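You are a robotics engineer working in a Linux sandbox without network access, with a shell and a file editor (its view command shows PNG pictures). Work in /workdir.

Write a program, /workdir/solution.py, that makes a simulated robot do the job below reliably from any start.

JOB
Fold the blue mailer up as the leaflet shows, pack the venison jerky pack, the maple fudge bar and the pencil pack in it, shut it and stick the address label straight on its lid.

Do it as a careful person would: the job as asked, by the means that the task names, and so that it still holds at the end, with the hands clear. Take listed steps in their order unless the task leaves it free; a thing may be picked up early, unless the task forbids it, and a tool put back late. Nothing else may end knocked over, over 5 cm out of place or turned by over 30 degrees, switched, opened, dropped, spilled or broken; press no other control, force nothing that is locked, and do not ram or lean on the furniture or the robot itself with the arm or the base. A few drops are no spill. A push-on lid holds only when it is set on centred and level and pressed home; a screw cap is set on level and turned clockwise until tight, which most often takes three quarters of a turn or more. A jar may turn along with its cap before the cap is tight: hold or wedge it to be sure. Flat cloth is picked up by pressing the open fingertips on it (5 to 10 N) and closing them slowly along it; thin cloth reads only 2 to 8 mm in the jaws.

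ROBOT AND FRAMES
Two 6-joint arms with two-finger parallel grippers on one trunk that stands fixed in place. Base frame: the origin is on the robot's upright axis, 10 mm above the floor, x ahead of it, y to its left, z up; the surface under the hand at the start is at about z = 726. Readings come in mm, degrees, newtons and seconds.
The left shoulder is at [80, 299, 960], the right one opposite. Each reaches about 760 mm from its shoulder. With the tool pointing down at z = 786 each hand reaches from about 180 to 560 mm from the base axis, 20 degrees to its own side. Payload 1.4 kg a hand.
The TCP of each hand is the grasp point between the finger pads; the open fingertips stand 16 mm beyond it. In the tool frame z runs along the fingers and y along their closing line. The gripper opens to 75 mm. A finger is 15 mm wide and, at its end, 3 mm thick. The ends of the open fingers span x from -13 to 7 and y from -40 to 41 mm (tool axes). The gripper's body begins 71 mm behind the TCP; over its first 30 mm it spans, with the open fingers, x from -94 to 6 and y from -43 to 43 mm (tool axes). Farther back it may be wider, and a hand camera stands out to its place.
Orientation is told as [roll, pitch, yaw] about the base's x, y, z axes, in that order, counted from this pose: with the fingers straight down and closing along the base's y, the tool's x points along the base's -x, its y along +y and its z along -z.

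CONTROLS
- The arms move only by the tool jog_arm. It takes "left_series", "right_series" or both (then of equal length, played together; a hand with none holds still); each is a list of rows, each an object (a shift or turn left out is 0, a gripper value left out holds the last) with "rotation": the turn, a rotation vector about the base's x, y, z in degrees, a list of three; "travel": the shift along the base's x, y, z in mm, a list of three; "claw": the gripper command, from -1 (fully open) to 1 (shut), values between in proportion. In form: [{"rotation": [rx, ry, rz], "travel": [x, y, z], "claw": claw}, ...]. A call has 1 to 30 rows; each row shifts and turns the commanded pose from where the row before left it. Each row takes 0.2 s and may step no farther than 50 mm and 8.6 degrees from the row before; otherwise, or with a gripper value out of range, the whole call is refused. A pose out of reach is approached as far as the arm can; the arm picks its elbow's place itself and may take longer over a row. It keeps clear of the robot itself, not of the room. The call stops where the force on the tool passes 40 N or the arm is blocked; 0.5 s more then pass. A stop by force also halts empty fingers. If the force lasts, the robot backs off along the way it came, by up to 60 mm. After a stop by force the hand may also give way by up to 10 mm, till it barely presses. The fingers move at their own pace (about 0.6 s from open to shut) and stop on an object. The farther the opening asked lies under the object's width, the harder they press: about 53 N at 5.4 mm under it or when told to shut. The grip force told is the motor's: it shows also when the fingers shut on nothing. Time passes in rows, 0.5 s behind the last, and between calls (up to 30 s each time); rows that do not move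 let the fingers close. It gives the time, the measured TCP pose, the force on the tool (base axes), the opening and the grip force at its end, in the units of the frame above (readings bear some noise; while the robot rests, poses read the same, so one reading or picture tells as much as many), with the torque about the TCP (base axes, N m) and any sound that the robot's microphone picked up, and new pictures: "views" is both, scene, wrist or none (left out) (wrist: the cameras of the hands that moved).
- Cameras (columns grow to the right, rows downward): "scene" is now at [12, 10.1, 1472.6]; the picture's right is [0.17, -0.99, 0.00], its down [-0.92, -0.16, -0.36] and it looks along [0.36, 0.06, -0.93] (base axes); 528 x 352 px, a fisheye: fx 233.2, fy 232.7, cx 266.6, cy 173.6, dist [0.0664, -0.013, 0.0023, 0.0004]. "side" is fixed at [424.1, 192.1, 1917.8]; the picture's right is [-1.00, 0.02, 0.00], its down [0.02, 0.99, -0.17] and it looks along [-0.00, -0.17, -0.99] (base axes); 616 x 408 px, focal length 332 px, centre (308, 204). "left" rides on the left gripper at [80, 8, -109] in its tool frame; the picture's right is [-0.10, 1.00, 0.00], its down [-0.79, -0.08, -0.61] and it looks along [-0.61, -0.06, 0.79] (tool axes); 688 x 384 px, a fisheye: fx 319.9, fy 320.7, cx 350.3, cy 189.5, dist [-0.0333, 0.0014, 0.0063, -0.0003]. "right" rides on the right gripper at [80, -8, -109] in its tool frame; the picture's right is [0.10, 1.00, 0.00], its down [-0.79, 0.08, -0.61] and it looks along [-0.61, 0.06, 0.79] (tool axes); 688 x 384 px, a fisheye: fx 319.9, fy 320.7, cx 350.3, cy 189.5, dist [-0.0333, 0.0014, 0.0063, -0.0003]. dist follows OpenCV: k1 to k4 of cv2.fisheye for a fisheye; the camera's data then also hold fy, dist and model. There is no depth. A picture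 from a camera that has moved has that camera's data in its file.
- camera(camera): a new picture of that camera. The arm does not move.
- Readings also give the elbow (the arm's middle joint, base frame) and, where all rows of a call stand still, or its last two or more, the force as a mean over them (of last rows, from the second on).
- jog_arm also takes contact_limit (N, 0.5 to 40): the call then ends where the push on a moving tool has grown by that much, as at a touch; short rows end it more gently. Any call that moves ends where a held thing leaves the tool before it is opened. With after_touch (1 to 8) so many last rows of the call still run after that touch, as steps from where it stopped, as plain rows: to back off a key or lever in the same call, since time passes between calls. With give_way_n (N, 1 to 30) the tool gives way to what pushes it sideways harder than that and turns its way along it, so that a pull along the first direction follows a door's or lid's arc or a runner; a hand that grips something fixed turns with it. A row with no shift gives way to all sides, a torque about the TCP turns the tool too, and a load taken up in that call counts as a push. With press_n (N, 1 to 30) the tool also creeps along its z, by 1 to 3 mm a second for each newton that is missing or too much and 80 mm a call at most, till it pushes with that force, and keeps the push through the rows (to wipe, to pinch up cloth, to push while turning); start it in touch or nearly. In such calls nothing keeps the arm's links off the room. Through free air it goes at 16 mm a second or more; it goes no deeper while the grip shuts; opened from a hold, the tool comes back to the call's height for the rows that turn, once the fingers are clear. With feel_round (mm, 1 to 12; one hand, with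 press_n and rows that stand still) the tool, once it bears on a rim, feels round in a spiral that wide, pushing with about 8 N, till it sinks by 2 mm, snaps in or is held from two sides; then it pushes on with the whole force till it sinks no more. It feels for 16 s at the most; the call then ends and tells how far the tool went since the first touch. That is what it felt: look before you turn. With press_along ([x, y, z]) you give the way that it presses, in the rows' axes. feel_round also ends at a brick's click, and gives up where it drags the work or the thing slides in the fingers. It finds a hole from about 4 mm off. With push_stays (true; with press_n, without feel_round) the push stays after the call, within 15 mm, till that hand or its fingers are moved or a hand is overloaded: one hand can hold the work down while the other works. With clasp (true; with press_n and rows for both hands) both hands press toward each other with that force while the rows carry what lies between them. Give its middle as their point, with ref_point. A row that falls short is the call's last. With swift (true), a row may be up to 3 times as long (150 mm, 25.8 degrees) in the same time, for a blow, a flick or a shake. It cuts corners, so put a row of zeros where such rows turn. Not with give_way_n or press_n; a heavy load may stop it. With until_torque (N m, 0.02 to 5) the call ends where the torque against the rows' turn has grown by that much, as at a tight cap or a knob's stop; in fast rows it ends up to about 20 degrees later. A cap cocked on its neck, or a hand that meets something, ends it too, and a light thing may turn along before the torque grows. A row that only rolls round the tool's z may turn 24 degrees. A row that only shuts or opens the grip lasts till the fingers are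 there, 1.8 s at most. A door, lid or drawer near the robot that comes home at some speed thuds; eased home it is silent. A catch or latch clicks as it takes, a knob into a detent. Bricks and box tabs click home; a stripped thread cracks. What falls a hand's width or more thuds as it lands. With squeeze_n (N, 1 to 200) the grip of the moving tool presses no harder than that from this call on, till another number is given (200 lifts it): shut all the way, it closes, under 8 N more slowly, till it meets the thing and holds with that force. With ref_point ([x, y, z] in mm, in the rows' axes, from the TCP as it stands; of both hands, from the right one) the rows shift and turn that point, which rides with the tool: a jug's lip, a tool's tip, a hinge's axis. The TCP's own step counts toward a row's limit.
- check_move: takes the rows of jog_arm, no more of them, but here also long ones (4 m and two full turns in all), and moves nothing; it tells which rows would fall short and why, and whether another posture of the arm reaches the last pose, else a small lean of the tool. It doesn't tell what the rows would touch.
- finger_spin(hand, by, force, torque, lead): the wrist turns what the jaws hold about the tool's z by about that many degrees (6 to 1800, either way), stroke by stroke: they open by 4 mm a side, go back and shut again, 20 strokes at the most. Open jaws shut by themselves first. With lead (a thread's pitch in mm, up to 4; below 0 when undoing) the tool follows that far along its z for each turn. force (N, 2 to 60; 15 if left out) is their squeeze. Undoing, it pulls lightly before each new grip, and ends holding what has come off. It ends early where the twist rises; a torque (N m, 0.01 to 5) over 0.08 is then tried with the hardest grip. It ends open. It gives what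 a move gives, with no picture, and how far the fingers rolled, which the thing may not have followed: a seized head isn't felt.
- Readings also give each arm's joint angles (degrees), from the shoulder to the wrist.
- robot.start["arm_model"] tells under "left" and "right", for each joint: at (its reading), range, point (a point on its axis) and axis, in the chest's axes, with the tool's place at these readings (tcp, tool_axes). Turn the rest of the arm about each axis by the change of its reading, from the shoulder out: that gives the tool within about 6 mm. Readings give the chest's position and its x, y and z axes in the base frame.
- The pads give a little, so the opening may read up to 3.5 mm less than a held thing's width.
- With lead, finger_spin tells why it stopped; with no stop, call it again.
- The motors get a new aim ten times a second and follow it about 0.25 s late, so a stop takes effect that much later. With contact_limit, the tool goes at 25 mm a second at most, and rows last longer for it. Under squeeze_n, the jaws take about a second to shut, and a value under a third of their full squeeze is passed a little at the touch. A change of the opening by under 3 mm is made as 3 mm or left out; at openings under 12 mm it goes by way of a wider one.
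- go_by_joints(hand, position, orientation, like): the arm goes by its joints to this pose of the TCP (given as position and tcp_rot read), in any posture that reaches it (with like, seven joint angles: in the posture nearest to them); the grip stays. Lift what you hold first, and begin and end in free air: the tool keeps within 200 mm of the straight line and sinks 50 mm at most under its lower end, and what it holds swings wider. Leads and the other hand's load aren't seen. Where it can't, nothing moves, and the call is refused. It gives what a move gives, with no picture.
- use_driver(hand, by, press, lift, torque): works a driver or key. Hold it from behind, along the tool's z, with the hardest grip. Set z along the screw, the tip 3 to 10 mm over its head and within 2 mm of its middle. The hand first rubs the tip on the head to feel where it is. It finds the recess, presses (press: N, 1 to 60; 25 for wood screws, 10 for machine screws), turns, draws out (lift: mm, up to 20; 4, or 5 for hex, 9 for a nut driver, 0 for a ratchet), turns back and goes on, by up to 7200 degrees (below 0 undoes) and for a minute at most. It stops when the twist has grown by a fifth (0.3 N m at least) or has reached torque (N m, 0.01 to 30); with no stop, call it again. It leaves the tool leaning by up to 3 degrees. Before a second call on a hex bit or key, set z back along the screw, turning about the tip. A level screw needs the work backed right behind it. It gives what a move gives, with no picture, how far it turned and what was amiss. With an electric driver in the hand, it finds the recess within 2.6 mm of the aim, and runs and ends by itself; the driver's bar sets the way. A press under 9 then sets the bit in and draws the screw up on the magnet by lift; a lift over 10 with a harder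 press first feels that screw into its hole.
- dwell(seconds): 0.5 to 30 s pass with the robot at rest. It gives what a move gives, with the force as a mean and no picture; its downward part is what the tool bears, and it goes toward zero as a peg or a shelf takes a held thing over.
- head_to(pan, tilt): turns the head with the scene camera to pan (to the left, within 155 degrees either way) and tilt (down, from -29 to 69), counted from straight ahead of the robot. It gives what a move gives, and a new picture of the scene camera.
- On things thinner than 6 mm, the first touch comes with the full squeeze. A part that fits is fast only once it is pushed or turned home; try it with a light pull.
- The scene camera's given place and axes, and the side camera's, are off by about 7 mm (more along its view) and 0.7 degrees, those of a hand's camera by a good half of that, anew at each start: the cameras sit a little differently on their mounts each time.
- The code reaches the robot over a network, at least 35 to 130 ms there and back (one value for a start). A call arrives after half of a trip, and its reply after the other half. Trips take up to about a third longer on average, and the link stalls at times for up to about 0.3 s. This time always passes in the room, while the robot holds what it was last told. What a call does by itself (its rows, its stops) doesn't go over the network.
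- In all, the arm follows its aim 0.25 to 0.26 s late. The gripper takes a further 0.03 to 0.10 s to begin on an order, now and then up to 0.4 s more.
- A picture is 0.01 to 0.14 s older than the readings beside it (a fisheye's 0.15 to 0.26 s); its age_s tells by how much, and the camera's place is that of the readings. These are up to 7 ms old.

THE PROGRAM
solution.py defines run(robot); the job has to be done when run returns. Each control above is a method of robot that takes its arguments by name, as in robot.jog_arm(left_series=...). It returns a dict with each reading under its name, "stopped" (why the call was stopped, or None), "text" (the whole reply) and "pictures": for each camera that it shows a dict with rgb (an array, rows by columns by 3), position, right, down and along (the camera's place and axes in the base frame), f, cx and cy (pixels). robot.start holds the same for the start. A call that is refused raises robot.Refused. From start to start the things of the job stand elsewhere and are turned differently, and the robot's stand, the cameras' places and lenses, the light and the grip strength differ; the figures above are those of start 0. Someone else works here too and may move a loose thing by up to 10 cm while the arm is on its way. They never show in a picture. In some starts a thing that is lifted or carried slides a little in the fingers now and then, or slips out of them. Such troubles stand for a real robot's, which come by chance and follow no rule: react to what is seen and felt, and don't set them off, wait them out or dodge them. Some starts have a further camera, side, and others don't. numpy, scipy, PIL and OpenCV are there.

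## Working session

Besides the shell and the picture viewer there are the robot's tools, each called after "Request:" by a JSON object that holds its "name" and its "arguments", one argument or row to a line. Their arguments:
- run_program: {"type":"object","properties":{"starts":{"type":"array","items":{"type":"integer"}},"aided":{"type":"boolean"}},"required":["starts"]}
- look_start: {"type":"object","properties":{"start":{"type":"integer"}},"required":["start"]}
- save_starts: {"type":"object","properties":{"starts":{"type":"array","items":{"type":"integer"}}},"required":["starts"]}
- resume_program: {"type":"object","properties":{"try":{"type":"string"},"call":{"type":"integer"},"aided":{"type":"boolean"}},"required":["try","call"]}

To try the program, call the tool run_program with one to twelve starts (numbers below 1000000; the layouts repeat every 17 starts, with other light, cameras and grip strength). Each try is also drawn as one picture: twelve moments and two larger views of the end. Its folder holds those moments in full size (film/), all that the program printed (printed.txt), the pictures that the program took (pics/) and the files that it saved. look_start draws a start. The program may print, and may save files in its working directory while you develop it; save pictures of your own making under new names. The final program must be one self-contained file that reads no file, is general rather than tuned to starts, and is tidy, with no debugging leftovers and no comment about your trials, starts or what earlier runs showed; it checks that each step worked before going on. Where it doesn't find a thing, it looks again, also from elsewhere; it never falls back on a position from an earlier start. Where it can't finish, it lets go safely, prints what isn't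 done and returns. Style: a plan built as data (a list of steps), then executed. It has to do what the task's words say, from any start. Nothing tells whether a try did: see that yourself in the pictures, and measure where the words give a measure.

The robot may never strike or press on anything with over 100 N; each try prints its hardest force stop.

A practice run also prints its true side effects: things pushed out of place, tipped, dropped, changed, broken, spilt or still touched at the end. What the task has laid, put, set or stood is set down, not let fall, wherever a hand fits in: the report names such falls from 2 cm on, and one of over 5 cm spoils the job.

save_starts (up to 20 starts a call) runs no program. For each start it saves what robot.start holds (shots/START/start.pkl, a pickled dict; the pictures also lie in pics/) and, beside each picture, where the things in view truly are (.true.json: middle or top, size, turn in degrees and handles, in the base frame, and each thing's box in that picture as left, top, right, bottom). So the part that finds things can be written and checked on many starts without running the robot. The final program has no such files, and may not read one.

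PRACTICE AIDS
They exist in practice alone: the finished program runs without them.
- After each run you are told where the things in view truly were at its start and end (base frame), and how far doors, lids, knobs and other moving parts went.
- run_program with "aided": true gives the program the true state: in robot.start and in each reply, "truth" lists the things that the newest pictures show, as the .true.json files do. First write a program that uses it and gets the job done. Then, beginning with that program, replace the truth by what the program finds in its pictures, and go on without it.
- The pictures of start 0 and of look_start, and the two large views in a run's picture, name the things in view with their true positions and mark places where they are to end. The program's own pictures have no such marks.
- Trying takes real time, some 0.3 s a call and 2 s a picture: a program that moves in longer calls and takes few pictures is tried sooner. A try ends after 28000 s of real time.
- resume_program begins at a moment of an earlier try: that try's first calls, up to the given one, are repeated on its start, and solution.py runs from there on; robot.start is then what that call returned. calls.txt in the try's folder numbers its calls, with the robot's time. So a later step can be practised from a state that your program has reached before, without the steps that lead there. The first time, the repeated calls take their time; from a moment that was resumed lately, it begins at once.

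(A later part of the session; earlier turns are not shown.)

Request:
{"name": "run_program", "arguments": {
  "starts": [3036,3037,3038,3039,3040,3041,3042,3043,3044,3045,3046,3047]
}}

```text
start 3036: the program ran to its end; ended at 957 s after 480 calls; force stops 0; side effects: none; picture: runs/120_start3036/film.png
truly, at the start (base frame, mm): blue mailer middle [439.0, -34.0, 739.0], turned -80.0 degrees; venison jerky pack middle [525.0, 415.0, 750.0], turned 120.0 degrees; blue mailer inside top [443.0, -33.0, 741.0], turned -80.0 degrees; maple fudge bar middle [454.0, 378.0, 750.0], turned 118.0 degrees; pencil pack middle [383.0, 341.0, 750.0], turned 116.0 degrees; address label middle [376.0, -412.0, 813.0], turned -98.0 degrees; label feeder middle [416.0, -418.0, 775.0], turned -98.0 degrees; blue mailer right inner wall middle [475.0, -245.0, 739.0], turned to 0.0 degrees (shut 90.0, open 0.0); blue mailer right front ear middle [367.0, -169.0, 739.0], turned to -0.0 degrees (shut 90.0, open 0.0); treat tray middle [454.0, 378.0, 742.0], turned 118.0 degrees; blue mailer right wall top middle [469.0, -206.0, 739.0], turned to 0.0 degrees (shut 90.0, open 0.0); blue mailer right outer wall middle [462.0, -167.0, 739.0], turned to -0.0 degrees (shut 90.0, open 0.0); blue mailer front wall middle [346.0, -50.0, 739.0], turned to 0.0 degrees (shut 90.0, open 0.0); blue mailer right back ear middle [552.0, -138.0, 739.0], turned to 0.0 degrees (shut 90.0, open 0.0)
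truly, at the end (base frame, mm): blue mailer middle [416.0, -10.0, 739.0], turned -88.0 degrees; venison jerky pack middle [424.0, -10.0, 749.0], turned 93.0 degrees; blue mailer inside top [420.0, -10.0, 741.0], turned -88.0 degrees; maple fudge bar middle [422.0, -5.0, 765.0], turned -87.0 degrees; pencil pack middle [421.0, -6.0, 781.0], turned -87.0 degrees; address label middle [412.0, -35.0, 811.0], turned -88.0 degrees; label feeder middle [416.0, -418.0, 775.0], turned -98.0 degrees; treat tray middle [454.0, 378.0, 742.0], turned 118.0 degrees; blue mailer left wall top middle [412.0, 85.0, 812.0], turned to 90.4 degrees (shut 90.0, open 0.0); blue mailer right wall top middle [421.0, -105.0, 812.0], turned to 91.3 degrees (shut 90.0, open 0.0); blue mailer left outer wall middle [412.0, 89.0, 776.0], turned to 89.6 degrees (shut 90.0, open 0.0); blue mailer right outer wall middle [421.0, -108.0, 776.0], turned to 89.6 degrees (shut 90.0, open 0.0); blue mailer right front ear middle [388.0, -106.0, 775.0], turned to 89.5 degrees (shut 90.0, open 0.0); blue mailer left front ear middle [379.0, 84.0, 775.0], turned to 89.5 degrees (shut 90.0, open 0.0); blue mailer left lid wing middle [414.0, 78.0, 783.0], turned to 89.0 degrees (shut 90.0, open 0.0); blue mailer left inner wall middle [412.0, 81.0, 776.0], turned to 89.2 degrees (shut 90.0, open 0.0)
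truly, parts that move: blue mailer right inner wall turns from 90 (shut) to 0 (open) degrees: 0 at the start, 0 to 106.1 on the way, 88.1 at the end; blue mailer right front ear turns from 90 (shut) to 0 (open) degrees: -0 at the start, -27.9 to 143.6 on the way, 89.5 at the end; blue mailer right wall top turns from 90 (shut) to 0 (open) degrees: 0 at the start, 0 to 99.2 on the way, 91.3 at the end; blue mailer right outer wall turns from 90 (shut) to 0 (open) degrees: -0 at the start, -0 to 90.3 on the way, 89.6 at the end; blue mailer front wall turns from 90 (shut) to 0 (open) degrees: 0 at the start, 0 to 147.1 on the way, 89.3 at the end; blue mailer right back ear turns from 90 (shut) to 0 (open) degrees: 0 at the start, 0 to 146.3 on the way, 89.5 at the end; blue mailer left inner wall turns from 90 (shut) to 0 (open) degrees: 0 at the start, 0 to 111.1 on the way, 89.2 at the end; blue mailer left outer wall turns from 90 (shut) to 0 (open) degrees: -0 at the start, -0.1 to 90.3 on the way, 89.6 at the end

start 3037: the program ran to its end; ended at 952 s after 488 calls; force stops 0; side effects: none; picture: runs/120_start3037/film.png
truly, at the start (base frame, mm): blue mailer middle [352.0, -4.0, 746.0], turned -89.0 degrees; venison jerky pack middle [437.0, 415.0, 757.0], turned -109.0 degrees; blue mailer inside top [356.0, -4.0, 748.0], turned -89.0 degrees; maple fudge bar middle [512.0, 386.0, 757.0], turned -111.0 degrees; pencil pack middle [586.0, 357.0, 757.0], turned -113.0 degrees; address label middle [381.0, -385.0, 820.0], turned -88.0 degrees; label feeder middle [422.0, -384.0, 782.0], turned -88.0 degrees; blue mailer right inner wall middle [356.0, -218.0, 746.0], turned to 0.0 degrees (shut 90.0, open 0.0); blue mailer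 right wall top middle [355.0, -179.0, 746.0], turned to 0.0 degrees (shut 90.0, open 0.0); blue mailer right outer wall middle [354.0, -139.0, 746.0], turned to -0.0 degrees (shut 90.0, open 0.0); blue mailer right front ear middle [260.0, -127.0, 746.0], turned to -0.0 degrees (shut 90.0, open 0.0); blue mailer right back ear middle [448.0, -123.0, 746.0], turned to 0.0 degrees (shut 90.0, open 0.0); treat tray middle [512.0, 386.0, 749.0], turned -111.0 degrees; blue mailer left inner wall middle [348.0, 210.0, 746.0], turned to 0.0 degrees (shut 90.0, open 0.0); blue mailer left wall top middle [348.0, 171.0, 746.0], turned to 0.0 degrees (shut 90.0, open 0.0); blue mailer right lid wing middle [543.0, -115.0, 746.0], turned to 0.0 degrees (shut 90.0, open 0.0)
truly, at the end (base frame, mm): blue mailer middle [444.0, 1.0, 746.0], turned -77.0 degrees; venison jerky pack middle [449.0, 6.0, 756.0], turned 103.0 degrees; blue mailer inside top [448.0, 1.0, 748.0], turned -77.0 degrees; maple fudge bar middle [448.0, 4.0, 772.0], turned 103.0 degrees; pencil pack middle [448.0, 2.0, 788.0], turned 103.0 degrees; address label middle [450.0, -22.0, 819.0], turned -78.0 degrees; label feeder middle [422.0, -384.0, 782.0], turned -88.0 degrees; treat tray middle [513.0, 386.0, 749.0], turned -111.0 degrees; blue mailer left wall top middle [423.0, 93.0, 819.0], turned to 90.0 degrees (shut 90.0, open 0.0); blue mailer right wall top middle [465.0, -92.0, 819.0], turned to 91.1 degrees (shut 90.0, open 0.0); blue mailer left outer wall middle [422.0, 97.0, 783.0], turned to 89.6 degrees (shut 90.0, open 0.0); blue mailer left back ear middle [454.0, 100.0, 781.0], turned to 89.5 degrees (shut 90.0, open 0.0); blue mailer right front ear middle [433.0, -100.0, 782.0],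 turned to 89.5 degrees (shut 90.0, open 0.0); blue mailer left lid wing middle [426.0, 86.0, 790.0], turned to 89.2 degrees (shut 90.0, open 0.0); blue mailer left inner wall middle [423.0, 90.0, 783.0], turned to 89.4 degrees (shut 90.0, open 0.0); blue mailer left front ear middle [391.0, 86.0, 782.0], turned to 89.5 degrees (shut 90.0, open 0.0)
truly, parts that move: blue mailer right inner wall turns from 90 (shut) to 0 (open) degrees: 0 at the start, -0.1 to 102.7 on the way, 88.4 at the end; blue mailer right wall top turns from 90 (shut) to 0 (open) degrees: 0 at the start, -0.2 to 99.1 on the way, 91.1 at the end; blue mailer right outer wall turns from 90 (shut) to 0 (open) degrees: -0 at the start, -0 to 90.3 on the way, 89.6 at the end; blue mailer right front ear turns from 90 (shut) to 0 (open) degrees: -0 at the start, -13.4 to 143.9 on the way, 89.5 at the end; blue mailer right back ear turns from 90 (shut) to 0 (open) degrees: 0 at the start, 0 to 144.4 on the way, 89.5 at the end; blue mailer left inner wall turns from 90 (shut) to 0 (open) degrees: 0 at the start, 0 to 113.7 on the way, 89.4 at the end; blue mailer left wall top turns from 90 (shut) to 0 (open) degrees: 0 at the start, 0 to 92.2 on the way, 90 at the end; blue mailer right lid wing turns from 90 (shut) to 0 (open) degrees: 0 at the start, 0 to 91.3 on the way, 89.2 at the end
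pack the venison jerky pack: the left hand does not hold the venison jerky pack
Not done: bend the tuck flap farther

start 3038: the program ran to its end; ended at 1186 s after 588 calls; force stops 0; side effects: none; picture: runs/120_start3038/film.png
truly, at the start (base frame, mm): blue mailer middle [262.0, -180.0, 740.0], turned -84.0 degrees; venison jerky pack middle [415.0, 198.0, 750.0], turned -14.0 degrees; blue mailer inside top [266.0, -179.0, 741.0], turned -84.0 degrees; maple fudge bar middle [437.0, 275.0, 750.0], turned -16.0 degrees; pencil pack middle [460.0, 352.0, 750.0], turned -18.0 degrees; address label middle [295.0, -488.0, 814.0], turned -96.0 degrees; blue mailer left inner wall middle [238.0, 33.0, 740.0], turned to 0.0 degrees (shut 90.0, open 0.0); blue mailer left wall top middle [242.0, -6.0, 740.0], turned to 0.0 degrees (shut 90.0, open 0.0); blue mailer left back ear middle [342.0, -48.0, 740.0], turned to 0.0 degrees (shut 90.0, open 0.0); blue mailer left outer wall middle [247.0, -46.0, 740.0], turned to -0.0 degrees (shut 90.0, open 0.0); treat tray middle [437.0, 275.0, 743.0], turned -16.0 degrees; blue mailer left front ear middle [155.0, -70.0, 740.0], turned to -0.0 degrees (shut 90.0, open 0.0); blue mailer left lid wing middle [437.0, -45.0, 740.0], turned to 0.0 degrees (shut 90.0, open 0.0); blue mailer front wall middle [167.0, -190.0, 740.0], turned to 0.0 degrees (shut 90.0, open 0.0); blue mailer back wall middle [357.0, -169.0, 740.0], turned to -0.0 degrees (shut 90.0, open 0.0); blue mailer lid middle [450.0, -158.0, 740.0], turned to -0.0 degrees (shut 90.0, open 0.0)
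truly, at the end (base frame, mm): blue mailer middle [422.0, -9.0, 740.0], turned -86.0 degrees; venison jerky pack middle [428.0, -10.0, 749.0], turned -87.0 degrees; blue mailer inside top [426.0, -9.0, 741.0], turned -86.0 degrees; maple fudge bar middle [427.0, -10.0, 765.0], turned -86.0 degrees; pencil pack middle [426.0, -10.0, 781.0], turned -86.0 degrees; address label middle [420.0, -36.0, 812.0], turned -86.0 degrees; treat tray middle [437.0, 275.0, 743.0], turned -16.0 degrees; label feeder middle [335.0, -492.0, 776.0], turned -96.0 degrees; blue mailer left wall top middle [415.0, 86.0, 813.0], turned to 84.3 degrees (shut 90.0, open 0.0); blue mailer right wall top middle [428.0, -104.0, 813.0], turned to 90.1 degrees (shut 90.0, open 0.0); blue mailer left outer wall middle [415.0, 89.0, 777.0], turned to 89.7 degrees (shut 90.0, open 0.0); blue mailer right front ear middle [396.0, -107.0, 775.0], turned to 89.5 degrees (shut 90.0, open 0.0); blue mailer right outer wall middle [429.0, -108.0, 777.0], turned to 89.6 degrees (shut 90.0, open 0.0); blue mailer left front ear middle [382.0, 83.0, 775.0], turned to 89.5 degrees (shut 90.0, open 0.0); blue mailer left inner wall middle [415.0, 82.0, 778.0], turned to 95.1 degrees (shut 90.0, open 0.0); blue mailer left lid wing middle [417.0, 78.0, 783.0], turned to 89.2 degrees (shut 90.0, open 0.0)
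truly, parts that move: blue mailer left inner wall turns from 90 (shut) to 0 (open) degrees: 0 at the start, 0 to 110.7 on the way, 95.1 at the end; blue mailer left wall top turns from 90 (shut) to 0 (open) degrees: 0 at the start, 0 to 88.9 on the way, 84.3 at the end; blue mailer left back ear turns from 90 (shut) to 0 (open) degrees: 0 at the start, 0 to 145.3 on the way, 89.5 at the end; blue mailer left outer wall turns from 90 (shut) to 0 (open) degrees: -0 at the start, -0 to 90.3 on the way, 89.7 at the end; blue mailer left front ear turns from 90 (shut) to 0 (open) degrees: -0 at the start, -27.9 to 143.4 on the way, 89.5 at the end; blue mailer left lid wing turns from 90 (shut) to 0 (open) degrees: 0 at the start, -1.3 to 91.2 on the way, 89.2 at the end; blue mailer front wall turns from 90 (shut) to 0 (open) degrees: 0 at the start, 0 to 147.2 on the way, 89.3 at the end; blue mailer back wall turns from 90 (shut) to 0 (open) degrees: -0 at the start, -0.1 to 92 on the way, 91 at the end
pack the pencil pack: the pencil pack is not where it was

start 3039: the program ran to its end; ended at 945 s after 484 calls; force stops 0; side effects: none; picture: runs/120_start3039/film.png
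truly, at the start (base frame, mm): blue mailer middle [439.0, -124.0, 731.0], turned -108.0 degrees; venison jerky pack middle [594.0, 281.0, 742.0], turned 102.0 degrees; blue mailer inside top [443.0, -125.0, 733.0], turned -108.0 degrees; maple fudge bar middle [515.0, 267.0, 742.0], turned 100.0 degrees; pencil pack middle [436.0, 253.0, 742.0], turned 98.0 degrees; address label middle [438.0, -474.0, 805.0], turned -105.0 degrees; blue mailer front wall middle [348.0, -94.0, 731.0], turned to 0.0 degrees (shut 90.0, open 0.0); blue mailer right front ear middle [312.0, -210.0, 731.0], turned to -0.0 degrees (shut 90.0, open 0.0); blue mailer right outer wall middle [397.0, -252.0, 731.0], turned to -0.0 degrees (shut 90.0, open 0.0); blue mailer right wall top middle [384.0, -290.0, 731.0], turned to 0.0 degrees (shut 90.0, open 0.0); blue mailer left front ear middle [387.0, 21.0, 731.0], turned to -0.0 degrees (shut 90.0, open 0.0); blue mailer right inner wall middle [372.0, -327.0, 731.0], turned to 0.0 degrees (shut 90.0, open 0.0); blue mailer back wall middle [530.0, -154.0, 731.0], turned to -0.0 degrees (shut 90.0, open 0.0); blue mailer right back ear middle [490.0, -268.0, 731.0], turned to 0.0 degrees (shut 90.0, open 0.0); blue mailer left outer wall middle [481.0, 5.0, 731.0], turned to -0.0 degrees (shut 90.0, open 0.0); blue mailer left wall top middle [493.0, 42.0, 731.0], turned to 0.0 degrees (shut 90.0, open 0.0)
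truly, at the end (base frame, mm): blue mailer middle [424.0, 24.0, 731.0], turned -85.0 degrees; venison jerky pack middle [431.0, 23.0, 741.0], turned 95.0 degrees; blue mailer inside top [428.0, 24.0, 733.0], turned -85.0 degrees; maple fudge bar middle [429.0, 27.0, 757.0], turned -85.0 degrees; pencil pack middle [431.0, 25.0, 773.0], turned -85.0 degrees; address label middle [421.0, -2.0, 804.0], turned -86.0 degrees; treat tray middle [515.0, 267.0, 734.0], turned 100.0 degrees; label feeder middle [477.0, -485.0, 767.0], turned -105.0 degrees; blue mailer left wall top middle [415.0, 119.0, 805.0], turned to 88.2 degrees (shut 90.0, open 0.0); blue mailer right wall top middle [433.0, -71.0, 804.0], turned to 90.0 degrees (shut 90.0, open 0.0); blue mailer right front ear middle [400.0, -74.0, 767.0], turned to 89.5 degrees (shut 90.0, open 0.0); blue mailer left outer wall middle [415.0, 122.0, 768.0], turned to 89.6 degrees (shut 90.0, open 0.0); blue mailer right outer wall middle [434.0, -74.0, 768.0], turned to 89.6 degrees (shut 90.0, open 0.0); blue mailer left lid wing middle [418.0, 111.0, 775.0], turned to 89.2 degrees (shut 90.0, open 0.0); blue mailer left inner wall middle [416.0, 115.0, 769.0], turned to 91.2 degrees (shut 90.0, open 0.0); blue mailer left front ear middle [383.0, 116.0, 767.0], turned to 89.5 degrees (shut 90.0, open 0.0)
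truly, parts that move: blue mailer front wall turns from 90 (shut) to 0 (open) degrees: 0 at the start, 0 to 147.2 on the way, 89.4 at the end; blue mailer right front ear turns from 90 (shut) to 0 (open) degrees: -0 at the start, -27.9 to 143.2 on the way, 89.5 at the end; blue mailer right outer wall turns from 90 (shut) to 0 (open) degrees: -0 at the start, -0 to 90.3 on the way, 89.6 at the end; blue mailer right wall top turns from 90 (shut) to 0 (open) degrees: 0 at the start, 0 to 98.7 on the way, 90 at the end; blue mailer left front ear turns from 90 (shut) to 0 (open) degrees: -0 at the start, -27.9 to 143.4 on the way, 89.5 at the end; blue mailer right inner wall turns from 90 (shut) to 0 (open) degrees: 0 at the start, 0 to 105.4 on the way, 89.4 at the end; blue mailer back wall turns from 90 (shut) to 0 (open) degrees: -0 at the start, -0 to 91.1 on the way, 90.9 at the end; blue mailer right back ear turns from 90 (shut) to 0 (open) degrees: 0 at the start, 0 to 147.9 on the way, 89.5 at the end

start 3040: the program ran to its end; ended at 974 s after 494 calls; force stops 0; side effects: none; picture: runs/120_start3040/film.png
truly, at the start (base frame, mm): blue mailer middle [354.0, -22.0, 735.0], turned -56.0 degrees; venison jerky pack middle [442.0, 288.0, 746.0], turned 19.0 degrees; blue mailer inside top [357.0, -20.0, 737.0], turned -56.0 degrees; maple fudge bar middle [419.0, 365.0, 746.0], turned 17.0 degrees; pencil pack middle [396.0, 442.0, 746.0], turned 15.0 degrees; address label middle [332.0, -450.0, 809.0], turned -92.0 degrees; blue mailer front wall middle [275.0, -75.0, 735.0], turned to 0.0 degrees (shut 90.0, open 0.0); blue mailer left front ear middle [208.0, 27.0, 735.0], turned to -0.0 degrees (shut 90.0, open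 0.0); blue mailer left outer wall middle [279.0, 90.0, 735.0], turned to -0.0 degrees (shut 90.0, open 0.0); blue mailer left wall top middle [256.0, 123.0, 735.0], turned to 0.0 degrees (shut 90.0, open 0.0); blue mailer right front ear middle [343.0, -175.0, 735.0], turned to -0.0 degrees (shut 90.0, open 0.0); blue mailer back wall middle [433.0, 31.0, 735.0], turned to -0.0 degrees (shut 90.0, open 0.0); blue mailer left inner wall middle [235.0, 156.0, 735.0], turned to 0.0 degrees (shut 90.0, open 0.0); blue mailer left back ear middle [364.0, 131.0, 735.0], turned to 0.0 degrees (shut 90.0, open 0.0); blue mailer right outer wall middle [429.0, -134.0, 735.0], turned to -0.0 degrees (shut 90.0, open 0.0); treat tray middle [419.0, 365.0, 738.0], turned 17.0 degrees
truly, at the end (base frame, mm): blue mailer middle [422.0, -13.0, 735.0], turned -89.0 degrees; venison jerky pack middle [430.0, -11.0, 745.0], turned -88.0 degrees; blue mailer inside top [426.0, -13.0, 737.0], turned -89.0 degrees; maple fudge bar middle [430.0, -11.0, 761.0], turned -89.0 degrees; pencil pack middle [429.0, -11.0, 777.0], turned -89.0 degrees; address label middle [421.0, -40.0, 808.0], turned -89.0 degrees; label feeder middle [373.0, -451.0, 771.0], turned -92.0 degrees; treat tray middle [419.0, 365.0, 738.0], turned 17.0 degrees; blue mailer left wall top middle [420.0, 82.0, 808.0], turned to 90.4 degrees (shut 90.0, open 0.0); blue mailer right wall top middle [423.0, -108.0, 808.0], turned to 90.5 degrees (shut 90.0, open 0.0); blue mailer left outer wall middle [420.0, 86.0, 772.0], turned to 89.6 degrees (shut 90.0, open 0.0); blue mailer left front ear middle [387.0, 82.0, 771.0], turned to 89.5 degrees (shut 90.0, open 0.0); blue mailer right outer wall middle [424.0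, -111.0, 772.0], turned to 89.6 degrees (shut 90.0, open 0.0); blue mailer left lid wing middle [422.0, 75.0, 779.0], turned to 88.7 degrees (shut 90.0, open 0.0); blue mailer left inner wall middle [420.0, 79.0, 772.0], turned to 89.5 degrees (shut 90.0, open 0.0); blue mailer right front ear middle [391.0, -108.0, 771.0], turned to 89.5 degrees (shut 90.0, open 0.0)
truly, parts that move: blue mailer front wall turns from 90 (shut) to 0 (open) degrees: 0 at the start, 0 to 151.9 on the way, 89.3 at the end; blue mailer left front ear turns from 90 (shut) to 0 (open) degrees: -0 at the start, -46.6 to 143.3 on the way, 89.5 at the end; blue mailer left outer wall turns from 90 (shut) to 0 (open) degrees: -0 at the start, -0 to 90.3 on the way, 89.6 at the end; blue mailer left wall top turns from 90 (shut) to 0 (open) degrees: 0 at the start, 0 to 98.6 on the way, 90.4 at the end; blue mailer right front ear turns from 90 (shut) to 0 (open) degrees: -0 at the start, -46.6 to 143.9 on the way, 89.5 at the end; blue mailer back wall turns from 90 (shut) to 0 (open) degrees: -0 at the start, -0 to 91 on the way, 91 at the end; blue mailer left inner wall turns from 90 (shut) to 0 (open) degrees: 0 at the start, 0 to 105.9 on the way, 89.5 at the end; blue mailer left back ear turns from 90 (shut) to 0 (open) degrees: 0 at the start, 0 to 143.9 on the way, 89.5 at the end

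start 3041: the program ran to its end; ended at 964 s after 495 calls; force stops 0; side effects: none; picture: runs/120_start3041/film.png
truly, at the start (base frame, mm): blue mailer middle [423.0, -9.0, 728.0], turned -82.0 degrees; venison jerky pack middle [531.0, 293.0, 738.0], turned -62.0 degrees; blue mailer inside top [427.0, -9.0, 729.0], turned -82.0 degrees; maple fudge bar middle [603.0, 328.0, 738.0], turned -64.0 degrees; pencil pack middle [675.0, 363.0, 738.0], turned -66.0 degrees; address label middle [422.0, -466.0, 801.0], turned -98.0 degrees; blue mailer front wall middle [329.0, -23.0, 728.0], turned to 0.0 degrees (shut 90.0, open 0.0); blue mailer right front ear middle [347.0, -143.0, 728.0], turned to -0.0 degrees (shut 90.0, open 0.0); blue mailer right outer wall middle [442.0, -143.0, 728.0], turned to -0.0 degrees (shut 90.0, open 0.0); blue mailer right wall top middle [447.0, -183.0, 728.0], turned to 0.0 degrees (shut 90.0, open 0.0); blue mailer left front ear middle [313.0, 98.0, 728.0], turned to -0.0 degrees (shut 90.0, open 0.0); blue mailer right inner wall middle [453.0, -222.0, 728.0], turned to 0.0 degrees (shut 90.0, open 0.0); blue mailer back wall middle [518.0, 4.0, 728.0], turned to -0.0 degrees (shut 90.0, open 0.0); blue mailer right back ear middle [533.0, -117.0, 728.0], turned to 0.0 degrees (shut 90.0, open 0.0); blue mailer left outer wall middle [404.0, 124.0, 728.0], turned to -0.0 degrees (shut 90.0, open 0.0); blue mailer left wall top middle [399.0, 164.0, 728.0], turned to 0.0 degrees (shut 90.0, open 0.0)
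truly, at the end (base frame, mm): blue mailer middle [430.0, -11.0, 728.0], turned -77.0 degrees; venison jerky pack middle [440.0, -10.0, 737.0], turned -77.0 degrees; blue mailer inside top [434.0, -10.0, 729.0], turned -77.0 degrees; maple fudge bar middle [441.0, -9.0, 753.0], turned -78.0 degrees; pencil pack middle [441.0, -8.0, 769.0], turned -78.0 degrees; address label middle [432.0, -35.0, 800.0], turned -78.0 degrees; label feeder middle [462.0, -472.0, 764.0], turned -98.0 degrees; blue mailer left wall top middle [409.0, 82.0, 801.0], turned to 93.3 degrees (shut 90.0, open 0.0); blue mailer right wall top middle [451.0, -104.0, 801.0], turned to 91.5 degrees (shut 90.0, open 0.0); blue mailer right front ear middle [419.0, -111.0, 763.0], turned to 89.5 degrees (shut 90.0, open 0.0); blue mailer left outer wall middle [408.0, 85.0, 764.0], turned to 89.6 degrees (shut 90.0, open 0.0); blue mailer left back ear middle [440.0, 89.0, 762.0], turned to 89.5 degrees (shut 90.0, open 0.0); blue mailer left lid wing middle [412.0, 74.0, 771.0], turned to 89.2 degrees (shut 90.0, open 0.0); blue mailer right outer wall middle [452.0, -107.0, 764.0], turned to 89.6 degrees (shut 90.0, open 0.0); blue mailer left inner wall middle [410.0, 78.0, 764.0], turned to 86.2 degrees (shut 90.0, open 0.0); treat tray middle [604.0, 328.0, 731.0], turned -64.0 degrees
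truly, parts that move: blue mailer front wall turns from 90 (shut) to 0 (open) degrees: 0 at the start, 0 to 148.3 on the way, 89.3 at the end; blue mailer right front ear turns from 90 (shut) to 0 (open) degrees: -0 at the start, -32.2 to 143.9 on the way, 89.5 at the end; blue mailer right outer wall turns from 90 (shut) to 0 (open) degrees: -0 at the start, -0 to 90.3 on the way, 89.6 at the end; blue mailer right wall top turns from 90 (shut) to 0 (open) degrees: 0 at the start, 0 to 99.2 on the way, 91.5 at the end; blue mailer left front ear turns from 90 (shut) to 0 (open) degrees: -0 at the start, -32.2 to 143.6 on the way, 89.5 at the end; blue mailer right inner wall turns from 90 (shut) to 0 (open) degrees: 0 at the start, -0.1 to 106.5 on the way, 87.9 at the end; blue mailer back wall turns from 90 (shut) to 0 (open) degrees: -0 at the start, -0 to 91 on the way, 91 at the end; blue mailer right back ear turns from 90 (shut) to 0 (open) degrees: 0 at the start, 0 to 145.9 on the way, 89.5 at the end
lead the lid's wings into the box: the left hand does not hold the lid's wing

start 3042: the program ran to its end; ended at 980 s after 494 calls; force stops 0; side effects: none; picture: runs/120_start3042/film.png
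truly, at the start (base frame, mm): blue mailer middle [315.0, -69.0, 731.0], turned -73.0 degrees; venison jerky pack middle [536.0, 314.0, 742.0], turned 75.0 degrees; blue mailer inside top [319.0, -68.0, 733.0], turned -73.0 degrees; maple fudge bar middle [460.0, 337.0, 742.0], turned 73.0 degrees; pencil pack middle [383.0, 360.0, 742.0], turned 71.0 degrees; address label middle [352.0, -402.0, 805.0], turned -104.0 degrees; blue mailer front wall middle [224.0, -98.0, 731.0], turned to 0.0 degrees (shut 90.0, open 0.0); blue mailer left front ear middle [189.0, 19.0, 731.0], turned to -0.0 degrees (shut 90.0, open 0.0); blue mailer left outer wall middle [275.0, 60.0, 731.0], turned to -0.0 degrees (shut 90.0, open 0.0); blue mailer back wall middle [406.0, -41.0, 731.0], turned to -0.0 degrees (shut 90.0, open 0.0); treat tray middle [460.0, 337.0, 734.0], turned 73.0 degrees; blue mailer left wall top middle [263.0, 98.0, 731.0], turned to 0.0 degrees (shut 90.0, open 0.0); blue mailer left back ear middle [369.0, 75.0, 731.0], turned to 0.0 degrees (shut 90.0, open 0.0); blue mailer left inner wall middle [251.0, 135.0, 731.0], turned to 0.0 degrees (shut 90.0, open 0.0); blue mailer right front ear middle [261.0, -213.0, 731.0], turned to -0.0 degrees (shut 90.0, open 0.0); blue mailer right outer wall middle [355.0, -198.0, 731.0], turned to -0.0 degrees (shut 90.0, open 0.0)
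truly, at the end (base frame, mm): blue mailer middle [421.0, -9.0, 731.0], turned -88.0 degrees; venison jerky pack middle [430.0, -13.0, 741.0], turned -88.0 degrees; blue mailer inside top [425.0, -9.0, 733.0], turned -88.0 degrees; maple fudge bar middle [429.0, -13.0, 757.0], turned -88.0 degrees; pencil pack middle [428.0, -11.0, 773.0], turned -87.0 degrees; address label middle [421.0, -34.0, 804.0], turned -90.0 degrees; label feeder middle [391.0, -412.0, 767.0], turned -104.0 degrees; treat tray middle [460.0, 337.0, 734.0], turned 73.0 degrees; blue mailer left wall top middle [418.0, 86.0, 804.0], turned to 93.2 degrees (shut 90.0, open 0.0); blue mailer right wall top middle [425.0, -105.0, 804.0], turned to 91.0 degrees (shut 90.0, open 0.0); blue mailer left outer wall middle [417.0, 89.0, 768.0], turned to 89.6 degrees (shut 90.0, open 0.0); blue mailer left front ear middle [385.0, 84.0, 767.0], turned to 89.5 degrees (shut 90.0, open 0.0); blue mailer left lid wing middle [419.0, 78.0, 775.0], turned to 89.1 degrees (shut 90.0, open 0.0); blue mailer right outer wall middle [425.0, -108.0, 768.0], turned to 89.6 degrees (shut 90.0, open 0.0); blue mailer left inner wall middle [418.0, 82.0, 768.0], turned to 86.3 degrees (shut 90.0, open 0.0); blue mailer right front ear middle [392.0, -106.0, 767.0], turned to 89.5 degrees (shut 90.0, open 0.0)
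truly, parts that move: blue mailer front wall turns from 90 (shut) to 0 (open) degrees: 0 at the start, 0 to 150.7 on the way, 89.3 at the end; blue mailer left front ear turns from 90 (shut) to 0 (open) degrees: -0 at the start, -42.3 to 143 on the way, 89.5 at the end; blue mailer left outer wall turns from 90 (shut) to 0 (open) degrees: -0 at the start, -0 to 90.3 on the way, 89.6 at the end; blue mailer back wall turns from 90 (shut) to 0 (open) degrees: -0 at the start, -0 to 91.9 on the way, 91 at the end; blue mailer left wall top turns from 90 (shut) to 0 (open) degrees: 0 at the start, 0 to 94.1 on the way, 93.2 at the end; blue mailer left back ear turns from 90 (shut) to 0 (open) degrees: 0 at the start, 0 to 148.2 on the way, 89.5 at the end; blue mailer left inner wall turns from 90 (shut) to 0 (open) degrees: 0 at the start, 0 to 111.5 on the way, 86.3 at the end; blue mailer right front ear turns from 90 (shut) to 0 (open) degrees: -0 at the start, -42.3 to 143.7 on the way, 89.5 at the end

start 3043: the program ran to its end; ended at 974 s after 481 calls; force stops 0; side effects: none; picture: runs/120_start3043/film.png
truly, at the start (base frame, mm): blue mailer middle [344.0, 66.0, 727.0], turned -126.0 degrees; venison jerky pack middle [338.0, 408.0, 737.0], turned -72.0 degrees; blue mailer inside top [347.0, 64.0, 728.0], turned -126.0 degrees; maple fudge bar middle [415.0, 430.0, 737.0], turned -74.0 degrees; pencil pack middle [492.0, 452.0, 737.0], turned -76.0 degrees; address label middle [300.0, -380.0, 800.0], turned -94.0 degrees; blue mailer right outer wall middle [265.0, -43.0, 727.0], turned to -0.0 degrees (shut 90.0, open 0.0); blue mailer right front ear middle [196.0, 23.0, 727.0], turned to -0.0 degrees (shut 90.0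, open 0.0); blue mailer right wall top middle [241.0, -76.0, 727.0], turned to 0.0 degrees (shut 90.0, open 0.0); blue mailer right inner wall middle [218.0, -107.0, 727.0], turned to 0.0 degrees (shut 90.0, open 0.0); blue mailer right back ear middle [349.0, -87.0, 727.0], turned to 0.0 degrees (shut 90.0, open 0.0); blue mailer front wall middle [266.0, 122.0, 727.0], turned to 0.0 degrees (shut 90.0, open 0.0); treat tray middle [415.0, 430.0, 730.0], turned -74.0 degrees; blue mailer back wall middle [421.0, 10.0, 727.0], turned to -0.0 degrees (shut 90.0, open 0.0); blue mailer left front ear middle [338.0, 220.0, 727.0], turned to -0.0 degrees (shut 90.0, open 0.0); blue mailer right lid wing middle [430.0, -137.0, 727.0], turned to 0.0 degrees (shut 90.0, open 0.0)
truly, at the end (base frame, mm): blue mailer middle [421.0, -10.0, 727.0], turned -77.0 degrees; venison jerky pack middle [426.0, -6.0, 736.0], turned 103.0 degrees; blue mailer inside top [425.0, -9.0, 728.0], turned -77.0 degrees; maple fudge bar middle [425.0, -8.0, 752.0], turned 103.0 degrees; pencil pack middle [427.0, -7.0, 768.0], turned 103.0 degrees; address label middle [423.0, -31.0, 799.0], turned -78.0 degrees; label feeder middle [340.0, -383.0, 763.0], turned -94.0 degrees; treat tray middle [415.0, 430.0, 730.0], turned -74.0 degrees; blue mailer left wall top middle [399.0, 82.0, 799.0], turned to 93.3 degrees (shut 90.0, open 0.0); blue mailer right wall top middle [443.0, -103.0, 800.0], turned to 91.1 degrees (shut 90.0, open 0.0); blue mailer left outer wall middle [398.0, 86.0, 763.0], turned to 89.6 degrees (shut 90.0, open 0.0); blue mailer left back ear middle [430.0, 90.0, 761.0], turned to 89.5 degrees (shut 90.0, open 0.0); blue mailer left lid wing middle [402.0, 75.0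, 770.0], turned to 89.0 degrees (shut 90.0, open 0.0); blue mailer right outer wall middle [444.0, -106.0, 763.0], turned to 89.6 degrees (shut 90.0, open 0.0); blue mailer left inner wall middle [400.0, 79.0, 763.0], turned to 86.3 degrees (shut 90.0, open 0.0); blue mailer left front ear middle [367.0, 75.0, 762.0], turned to 89.5 degrees (shut 90.0, open 0.0)
truly, parts that move: blue mailer right outer wall turns from 90 (shut) to 0 (open) degrees: -0 at the start, -0 to 90.3 on the way, 89.6 at the end; blue mailer right front ear turns from 90 (shut) to 0 (open) degrees: -0 at the start, -52.1 to 143.2 on the way, 89.5 at the end; blue mailer right wall top turns from 90 (shut) to 0 (open) degrees: 0 at the start, 0 to 99 on the way, 91.1 at the end; blue mailer right inner wall turns from 90 (shut) to 0 (open) degrees: 0 at the start, 0 to 102.6 on the way, 88.3 at the end; blue mailer right back ear turns from 90 (shut) to 0 (open) degrees: 0 at the start, 0 to 148.5 on the way, 89.5 at the end; blue mailer front wall turns from 90 (shut) to 0 (open) degrees: 0 at the start, 0 to 153.4 on the way, 89.4 at the end; blue mailer back wall turns from 90 (shut) to 0 (open) degrees: -0 at the start, -0 to 91.2 on the way, 90.9 at the end; blue mailer left front ear turns from 90 (shut) to 0 (open) degrees: -0 at the start, -52.1 to 143.5 on the way, 89.5 at the end

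start 3044: the program ran to its end; ended at 1021 s after 512 calls; force stops 0; side effects: none; picture: runs/120_start3044/film.png
truly, at the start (base frame, mm): blue mailer middle [377.0, -14.0, 738.0], turned -138.0 degrees; venison jerky pack middle [362.0, 382.0, 748.0], turned -142.0 degrees; blue mailer inside top [380.0, -17.0, 739.0], turned -138.0 degrees; maple fudge bar middle [410.0, 317.0, 748.0], turned -144.0 degrees; pencil pack middle [457.0, 253.0, 748.0], turned -146.0 degrees; address label middle [345.0, -442.0, 811.0], turned -89.0 degrees; label feeder middle [386.0, -442.0, 774.0], turned -89.0 degrees; blue mailer right lid wing middle [420.0, -231.0, 738.0], turned to 0.0 degrees (shut 90.0, open 0.0); treat tray middle [410.0, 317.0, 741.0], turned -144.0 degrees; blue mailer right back ear middle [351.0, -166.0, 738.0], turned to 0.0 degrees (shut 90.0, open 0.0); blue mailer tuck flap middle [565.0, -221.0, 738.0], turned to -0.0 degrees (shut 90.0, open 0.0); blue mailer right inner wall middle [219.0, -158.0, 738.0], turned to 0.0 degrees (shut 90.0, open 0.0); blue mailer lid middle [505.0, -155.0, 738.0], turned to -0.0 degrees (shut 90.0, open 0.0); blue mailer right wall top middle [248.0, -132.0, 738.0], turned to 0.0 degrees (shut 90.0, open 0.0); blue mailer right outer wall middle [277.0, -105.0, 738.0], turned to -0.0 degrees (shut 90.0, open 0.0); blue mailer back wall middle [441.0, -85.0, 738.0], turned to -0.0 degrees (shut 90.0, open 0.0)
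truly, at the end (base frame, mm): blue mailer middle [436.0, -32.0, 738.0], turned -86.0 degrees; venison jerky pack middle [442.0, -30.0, 747.0], turned 93.0 degrees; blue mailer inside top [440.0, -32.0, 739.0], turned -86.0 degrees; maple fudge bar middle [441.0, -30.0, 763.0], turned 94.0 degrees; pencil pack middle [440.0, -32.0, 779.0], turned 94.0 degrees; address label middle [435.0, -57.0, 810.0], turned -87.0 degrees; label feeder middle [386.0, -442.0, 774.0], turned -89.0 degrees; treat tray middle [410.0, 317.0, 741.0], turned -144.0 degrees; blue mailer right wall top middle [442.0, -127.0, 811.0], turned to 91.3 degrees (shut 90.0, open 0.0); blue mailer left wall top middle [430.0, 63.0, 811.0], turned to 88.0 degrees (shut 90.0, open 0.0); blue mailer right front ear middle [409.0, -129.0, 773.0], turned to 89.5 degrees (shut 90.0, open 0.0); blue mailer right outer wall middle [442.0, -130.0, 774.0], turned to 89.6 degrees (shut 90.0, open 0.0); blue mailer left outer wall middle [430.0, 66.0, 774.0], turned to 89.6 degrees (shut 90.0, open 0.0); blue mailer left front ear middle [397.0, 61.0, 773.0], turned to 89.5 degrees (shut 90.0, open 0.0); blue mailer right lid wing middle [443.0, -119.0, 781.0], turned to 89.2 degrees (shut 90.0, open 0.0); blue mailer right inner wall middle [442.0, -123.0, 775.0], turned to 88.1 degrees (shut 90.0, open 0.0)
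truly, parts that move: blue mailer right lid wing turns from 90 (shut) to 0 (open) degrees: 0 at the start, 0 to 91.9 on the way, 89.2 at the end; blue mailer right back ear turns from 90 (shut) to 0 (open) degrees: 0 at the start, 0 to 145.9 on the way, 89.5 at the end; blue mailer tuck flap turns from 90 (shut) to 0 (open) degrees: -0 at the start, -2.3 to 113.5 on the way, 88.3 at the end; blue mailer right inner wall turns from 90 (shut) to 0 (open) degrees: 0 at the start, 0 to 105.6 on the way, 88.1 at the end; blue mailer lid turns from 90 (shut) to 0 (open) degrees: -0 at the start, -1.3 to 91.4 on the way, 91.3 at the end; blue mailer right wall top turns from 90 (shut) to 0 (open) degrees: 0 at the start, -0.1 to 99.1 on the way, 91.3 at the end; blue mailer right outer wall turns from 90 (shut) to 0 (open) degrees: -0 at the start, -0.2 to 90.3 on the way, 89.6 at the end; blue mailer back wall turns from 90 (shut) to 0 (open) degrees: -0 at the start, -0 to 91.9 on the way, 91 at the end

start 3045: the program ran to its end; ended at 1107 s after 532 calls; force stops 0; side effects: none; picture: runs/120_start3045/film.png
truly, at the start (base frame, mm): blue mailer middle [453.0, -109.0, 726.0], turned -42.0 degrees; venison jerky pack middle [606.0, 253.0, 737.0], turned 99.0 degrees; blue mailer inside top [456.0, -106.0, 728.0], turned -42.0 degrees; maple fudge bar middle [527.0, 243.0, 737.0], turned 97.0 degrees; pencil pack middle [448.0, 234.0, 737.0], turned 95.0 degrees; address label middle [404.0, -452.0, 800.0], turned -102.0 degrees; label feeder middle [444.0, -460.0, 762.0], turned -102.0 degrees; blue mailer right front ear middle [479.0, -260.0, 726.0], turned to -0.0 degrees (shut 90.0, open 0.0); treat tray middle [527.0, 243.0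, 729.0], turned 97.0 degrees; blue mailer front wall middle [389.0, -179.0, 726.0], turned to 0.0 degrees (shut 90.0, open 0.0); blue mailer left front ear middle [300.0, -96.0, 726.0], turned to -0.0 degrees (shut 90.0, open 0.0)
truly, at the end (base frame, mm): blue mailer middle [422.0, -12.0, 726.0], turned -92.0 degrees; venison jerky pack middle [428.0, -11.0, 736.0], turned 88.0 degrees; blue mailer inside top [426.0, -12.0, 728.0], turned -92.0 degrees; maple fudge bar middle [429.0, -7.0, 752.0], turned -92.0 degrees; pencil pack middle [429.0, -8.0, 768.0], turned -92.0 degrees; address label middle [417.0, -36.0, 799.0], turned -93.0 degrees; label feeder middle [444.0, -460.0, 762.0], turned -102.0 degrees; treat tray middle [546.0, 238.0, 729.0], turned 103.0 degrees; blue mailer right wall top middle [418.0, -107.0, 800.0], turned to 90.4 degrees (shut 90.0, open 0.0); blue mailer left wall top middle [425.0, 83.0, 800.0], turned to 89.1 degrees (shut 90.0, open 0.0); blue mailer right outer wall middle [418.0, -111.0, 763.0], turned to 89.6 degrees (shut 90.0, open 0.0); blue mailer left outer wall middle [425.0, 86.0, 763.0], turned to 89.6 degrees (shut 90.0, open 0.0); blue mailer left front ear middle [392.0, 84.0, 762.0], turned to 89.5 degrees (shut 90.0, open 0.0); blue mailer right front ear middle [386.0, -106.0, 762.0], turned to 89.5 degrees (shut 90.0, open 0.0); blue mailer right lid wing middle [420.0, -100.0, 770.0], turned to 89.2 degrees (shut 90.0, open 0.0); blue mailer left lid wing middle [426.0, 75.0, 770.0], turned to 89.2 degrees (shut 90.0, open 0.0)
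truly, parts that move: blue mailer right front ear turns from 90 (shut) to 0 (open) degrees: -0 at the start, -38.6 to 143.5 on the way, 89.5 at the end; blue mailer front wall turns from 90 (shut) to 0 (open) degrees: 0 at the start, 0 to 149.8 on the way, 89.3 at the end; blue mailer left front ear turns from 90 (shut) to 0 (open) degrees: -0 at the start, -38.6 to 143.2 on the way, 89.5 at the end; blue mailer left back ear turns from 90 (shut) to 0 (open) degrees: 0 at the start, 0 to 149.1 on the way, 89.5 at the end; blue mailer left outer wall turns from 90 (shut) to 0 (open) degrees: -0 at the start, -0 to 90.3 on the way, 89.6 at the end; blue mailer left wall top turns from 90 (shut) to 0 (open) degrees: 0 at the start, 0 to 93.9 on the way, 89.1 at the end; blue mailer left lid wing turns from 90 (shut) to 0 (open) degrees: 0 at the start, -2.9 to 93 on the way, 89.2 at the end; blue mailer left inner wall turns from 90 (shut) to 0 (open) degrees: 0 at the start, 0 to 110.3 on the way, 90.4 at the end

start 3046: the program ran to its end; ended at 947 s after 487 calls; force stops 0; side effects: none; picture: runs/120_start3046/film.png
truly, at the start (base frame, mm): blue mailer middle [375.0, 26.0, 731.0], turned -102.0 degrees; venison jerky pack middle [339.0, 407.0, 741.0], turned -55.0 degrees; blue mailer inside top [379.0, 25.0, 732.0], turned -102.0 degrees; maple fudge bar middle [406.0, 450.0, 741.0], turned -57.0 degrees; pencil pack middle [473.0, 494.0, 741.0], turned -59.0 degrees; address label middle [373.0, -387.0, 804.0], turned -59.0 degrees; label feeder middle [407.0, -365.0, 767.0], turned -59.0 degrees; blue mailer left front ear middle [309.0, 165.0, 731.0], turned to -0.0 degrees (shut 90.0, open 0.0); blue mailer left inner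 wall middle [421.0, 235.0, 731.0], turned to 0.0 degrees (shut 90.0, open 0.0); blue mailer left wall top middle [413.0, 197.0, 731.0], turned to 0.0 degrees (shut 90.0, open 0.0); blue mailer left outer wall middle [404.0, 158.0, 731.0], turned to -0.0 degrees (shut 90.0, open 0.0); blue mailer front wall middle [282.0, 47.0, 731.0], turned to 0.0 degrees (shut 90.0, open 0.0); treat tray middle [406.0, 450.0, 734.0], turned -57.0 degrees; blue mailer left back ear middle [493.0, 125.0, 731.0], turned to 0.0 degrees (shut 90.0, open 0.0); blue mailer right inner wall middle [329.0, -183.0, 731.0], turned to 0.0 degrees (shut 90.0, open 0.0); blue mailer right wall top middle [337.0, -144.0, 731.0], turned to 0.0 degrees (shut 90.0, open 0.0)
truly, at the end (base frame, mm): blue mailer middle [413.0, 26.0, 731.0], turned -84.0 degrees; venison jerky pack middle [420.0, 30.0, 740.0], turned 96.0 degrees; blue mailer inside top [417.0, 27.0, 732.0], turned -84.0 degrees; maple fudge bar middle [418.0, 30.0, 756.0], turned 96.0 degrees; pencil pack middle [417.0, 31.0, 772.0], turned 96.0 degrees; address label middle [413.0, 1.0, 803.0], turned -85.0 degrees; label feeder middle [407.0, -365.0, 767.0], turned -59.0 degrees; treat tray middle [406.0, 450.0, 734.0], turned -57.0 degrees; blue mailer left wall top middle [403.0, 121.0, 804.0], turned to 86.1 degrees (shut 90.0, open 0.0); blue mailer right wall top middle [423.0, -68.0, 804.0], turned to 91.8 degrees (shut 90.0, open 0.0); blue mailer left outer wall middle [403.0, 124.0, 767.0], turned to 89.6 degrees (shut 90.0, open 0.0); blue mailer right front ear middle [390.0, -72.0, 766.0], turned to 89.5 degrees (shut 90.0, open 0.0); blue mailer right outer wall middle [423.0, -72.0, 767.0], turned to 89.6 degrees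 (shut 90.0, open 0.0); blue mailer left lid wing middle [405.0, 113.0, 774.0], turned to 89.2 degrees (shut 90.0, open 0.0); blue mailer left inner wall middle [403.0, 117.0, 768.0], turned to 93.3 degrees (shut 90.0, open 0.0); blue mailer left front ear middle [370.0, 118.0, 766.0], turned to 89.5 degrees (shut 90.0, open 0.0)
truly, parts that move: blue mailer left front ear turns from 90 (shut) to 0 (open) degrees: -0 at the start, -27.6 to 143.4 on the way, 89.5 at the end; blue mailer left inner wall turns from 90 (shut) to 0 (open) degrees: 0 at the start, 0 to 106 on the way, 93.3 at the end; blue mailer left wall top turns from 90 (shut) to 0 (open) degrees: 0 at the start, 0 to 88.2 on the way, 86.1 at the end; blue mailer left outer wall turns from 90 (shut) to 0 (open) degrees: -0 at the start, -0 to 90.3 on the way, 89.6 at the end; blue mailer front wall turns from 90 (shut) to 0 (open) degrees: 0 at the start, 0 to 146.5 on the way, 89.3 at the end; blue mailer left back ear turns from 90 (shut) to 0 (open) degrees: 0 at the start, 0 to 146.5 on the way, 89.5 at the end; blue mailer right inner wall turns from 90 (shut) to 0 (open) degrees: 0 at the start, 0 to 105.8 on the way, 87.7 at the end; blue mailer right wall top turns from 90 (shut) to 0 (open) degrees: 0 at the start, 0 to 99.2 on the way, 91.8 at the end

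start 3047: the program ran to its end; ended at 986 s after 520 calls; force stops 0; side effects: none; picture: runs/120_start3047/film.png
truly, at the start (base frame, mm): blue mailer middle [418.0, 33.0, 738.0], turned -85.0 degrees; venison jerky pack middle [652.0, 446.0, 748.0], turned 113.0 degrees; blue mailer inside top [422.0, 34.0, 739.0], turned -85.0 degrees; maple fudge bar middle [577.0, 417.0, 748.0], turned 111.0 degrees; pencil pack middle [502.0, 389.0, 748.0], turned 109.0 degrees; address label middle [393.0, -334.0, 812.0], turned -126.0 degrees; label feeder middle [425.0, -358.0, 774.0], turned -126.0 degrees; blue mailer right inner wall middle [435.0, -180.0, 738.0], turned to 0.0 degrees (shut 90.0, open 0.0); blue mailer right wall top middle [432.0, -141.0, 738.0], turned to 0.0 degrees (shut 90.0, open 0.0); blue mailer right front ear middle [334.0, -96.0, 738.0], turned to -0.0 degrees (shut 90.0, open 0.0); blue mailer right outer wall middle [429.0, -101.0, 738.0], turned to -0.0 degrees (shut 90.0, open 0.0); treat tray middle [577.0, 417.0, 741.0], turned 111.0 degrees; blue mailer left inner wall middle [400.0, 247.0, 738.0], turned to 0.0 degrees (shut 90.0, open 0.0)
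truly, at the end (base frame, mm): blue mailer middle [420.0, 16.0, 738.0], turned -89.0 degrees; venison jerky pack middle [426.0, 16.0, 763.0], turned 90.0 degrees; blue mailer inside top [424.0, 16.0, 739.0], turned -89.0 degrees; maple fudge bar middle [425.0, 17.0, 747.0], turned 90.0 degrees; pencil pack middle [428.0, 17.0, 779.0], turned -89.0 degrees; address label middle [418.0, -6.0, 810.0], turned -90.0 degrees; label feeder middle [425.0, -358.0, 774.0], turned -126.0 degrees; blue mailer right wall top middle [422.0, -79.0, 811.0], turned to 91.3 degrees (shut 90.0, open 0.0); blue mailer left wall top middle [419.0, 111.0, 811.0], turned to 88.6 degrees (shut 90.0, open 0.0); blue mailer right outer wall middle [422.0, -82.0, 775.0], turned to 89.6 degrees (shut 90.0, open 0.0); blue mailer right front ear middle [389.0, -79.0, 773.0], turned to 89.5 degrees (shut 90.0, open 0.0); treat tray middle [577.0, 417.0, 741.0], turned 111.0 degrees; blue mailer left outer wall middle [419.0, 115.0, 775.0], turned to 89.6 degrees (shut 90.0, open 0.0); blue mailer left front ear middle [386.0, 111.0, 773.0], turned to 89.5 degrees (shut 90.0, open 0.0); blue mailer right lid wing middle [423.0, -71.0, 781.0], turned to 89.2 degrees (shut 90.0, open 0.0); blue mailer right inner wall middle [422.0, -75.0, 775.0], turned to 88.2 degrees (shut 90.0, open 0.0)
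truly, parts that move: blue mailer right inner wall turns from 90 (shut) to 0 (open) degrees: 0 at the start, -0.1 to 105 on the way, 88.2 at the end; blue mailer right wall top turns from 90 (shut) to 0 (open) degrees: 0 at the start, -0.1 to 99 on the way, 91.3 at the end; blue mailer right front ear turns from 90 (shut) to 0 (open) degrees: -0 at the start, -27.9 to 144.2 on the way, 89.5 at the end; blue mailer right outer wall turns from 90 (shut) to 0 (open) degrees: -0 at the start, -0.1 to 90.3 on the way, 89.6 at the end; blue mailer left inner wall turns from 90 (shut) to 0 (open) degrees: 0 at the start, 0 to 108.1 on the way, 90.8 at the end; blue mailer left wall top turns from 90 (shut) to 0 (open) degrees: 0 at the start, 0 to 91.4 on the way, 88.6 at the end; blue mailer left front ear turns from 90 (shut) to 0 (open) degrees: -0 at the start, -27.9 to 144.1 on the way, 89.5 at the end; blue mailer left outer wall turns from 90 (shut) to 0 (open) degrees: -0 at the start, -0 to 90.3 on the way, 89.6 at the end
fold the back wall and the left wall: the mailer does not show where it was
```

```bash
cd /workdir; for d in runs/120_start*; do echo "$d: $(cat $d/printed.txt | tr '\n' ';')"; done; cat /tmp/ends.py; ./py /tmp/ends.py 120
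```

```text
runs/120_start3036: 
runs/120_start3037: pack the venison jerky pack: the left hand does not hold the venison jerky pack;Not done: bend the tuck flap farther;
runs/120_start3038: pack the pencil pack: the pencil pack is not where it was;
runs/120_start3039: 
runs/120_start3040: 
runs/120_start3041: lead the lid's wings into the box: the left hand does not hold the lid's wing;
runs/120_start3042: 
runs/120_start3043: 
runs/120_start3044: 
runs/120_start3045: 
runs/120_start3046: 
runs/120_start3047: fold the back wall and the left wall: the mailer does not show where it was;
import sys,glob,cv2,numpy as np
run=sys.argv[1]
tiles=[]
for d in sorted(glob.glob(f'/workdir/runs/{run}_start*')):
    f=sorted(glob.glob(d+'/pics/*_scene.png'))[-1]
    im=cv2.imread(f); h,w=im.shape[:2]
    hsv=cv2.cvtColor(im,cv2.COLOR_BGR2HSV)
    m=((hsv[...,0]>98)&(hsv[...,0]<118)&(hsv[...,1]>110)&(hsv[...,2]>50)).astype(np.uint8)
    m[:80]=0;m[260:]=0;m[:,:150]=0;m[:,400:]=0
    n,l,st,c=cv2.connectedComponentsWithStats(m); k=1+np.argmax(st[1:,4]); x,y=int(st[k,0]+st[k,2]/2),int(st[k,1]+st[k,3]/2)
    t=cv2.resize(im[y-40:y+40,x-55:x+55],None,fx=3,fy=3,interpolation=cv2.INTER_CUBIC)
    cv2.putText(t,d.split('start')[-1],(4,16),0,0.55,(0,0,255),2); tiles.append(t)
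while len(tiles)%4: tiles.append(np.zeros_like(tiles[0]))
cv2.imwrite('/workdir/v/ends.png',np.vstack([np.hstack(tiles[i:i+4]) for i in range(0,len(tiles),4)]))
```

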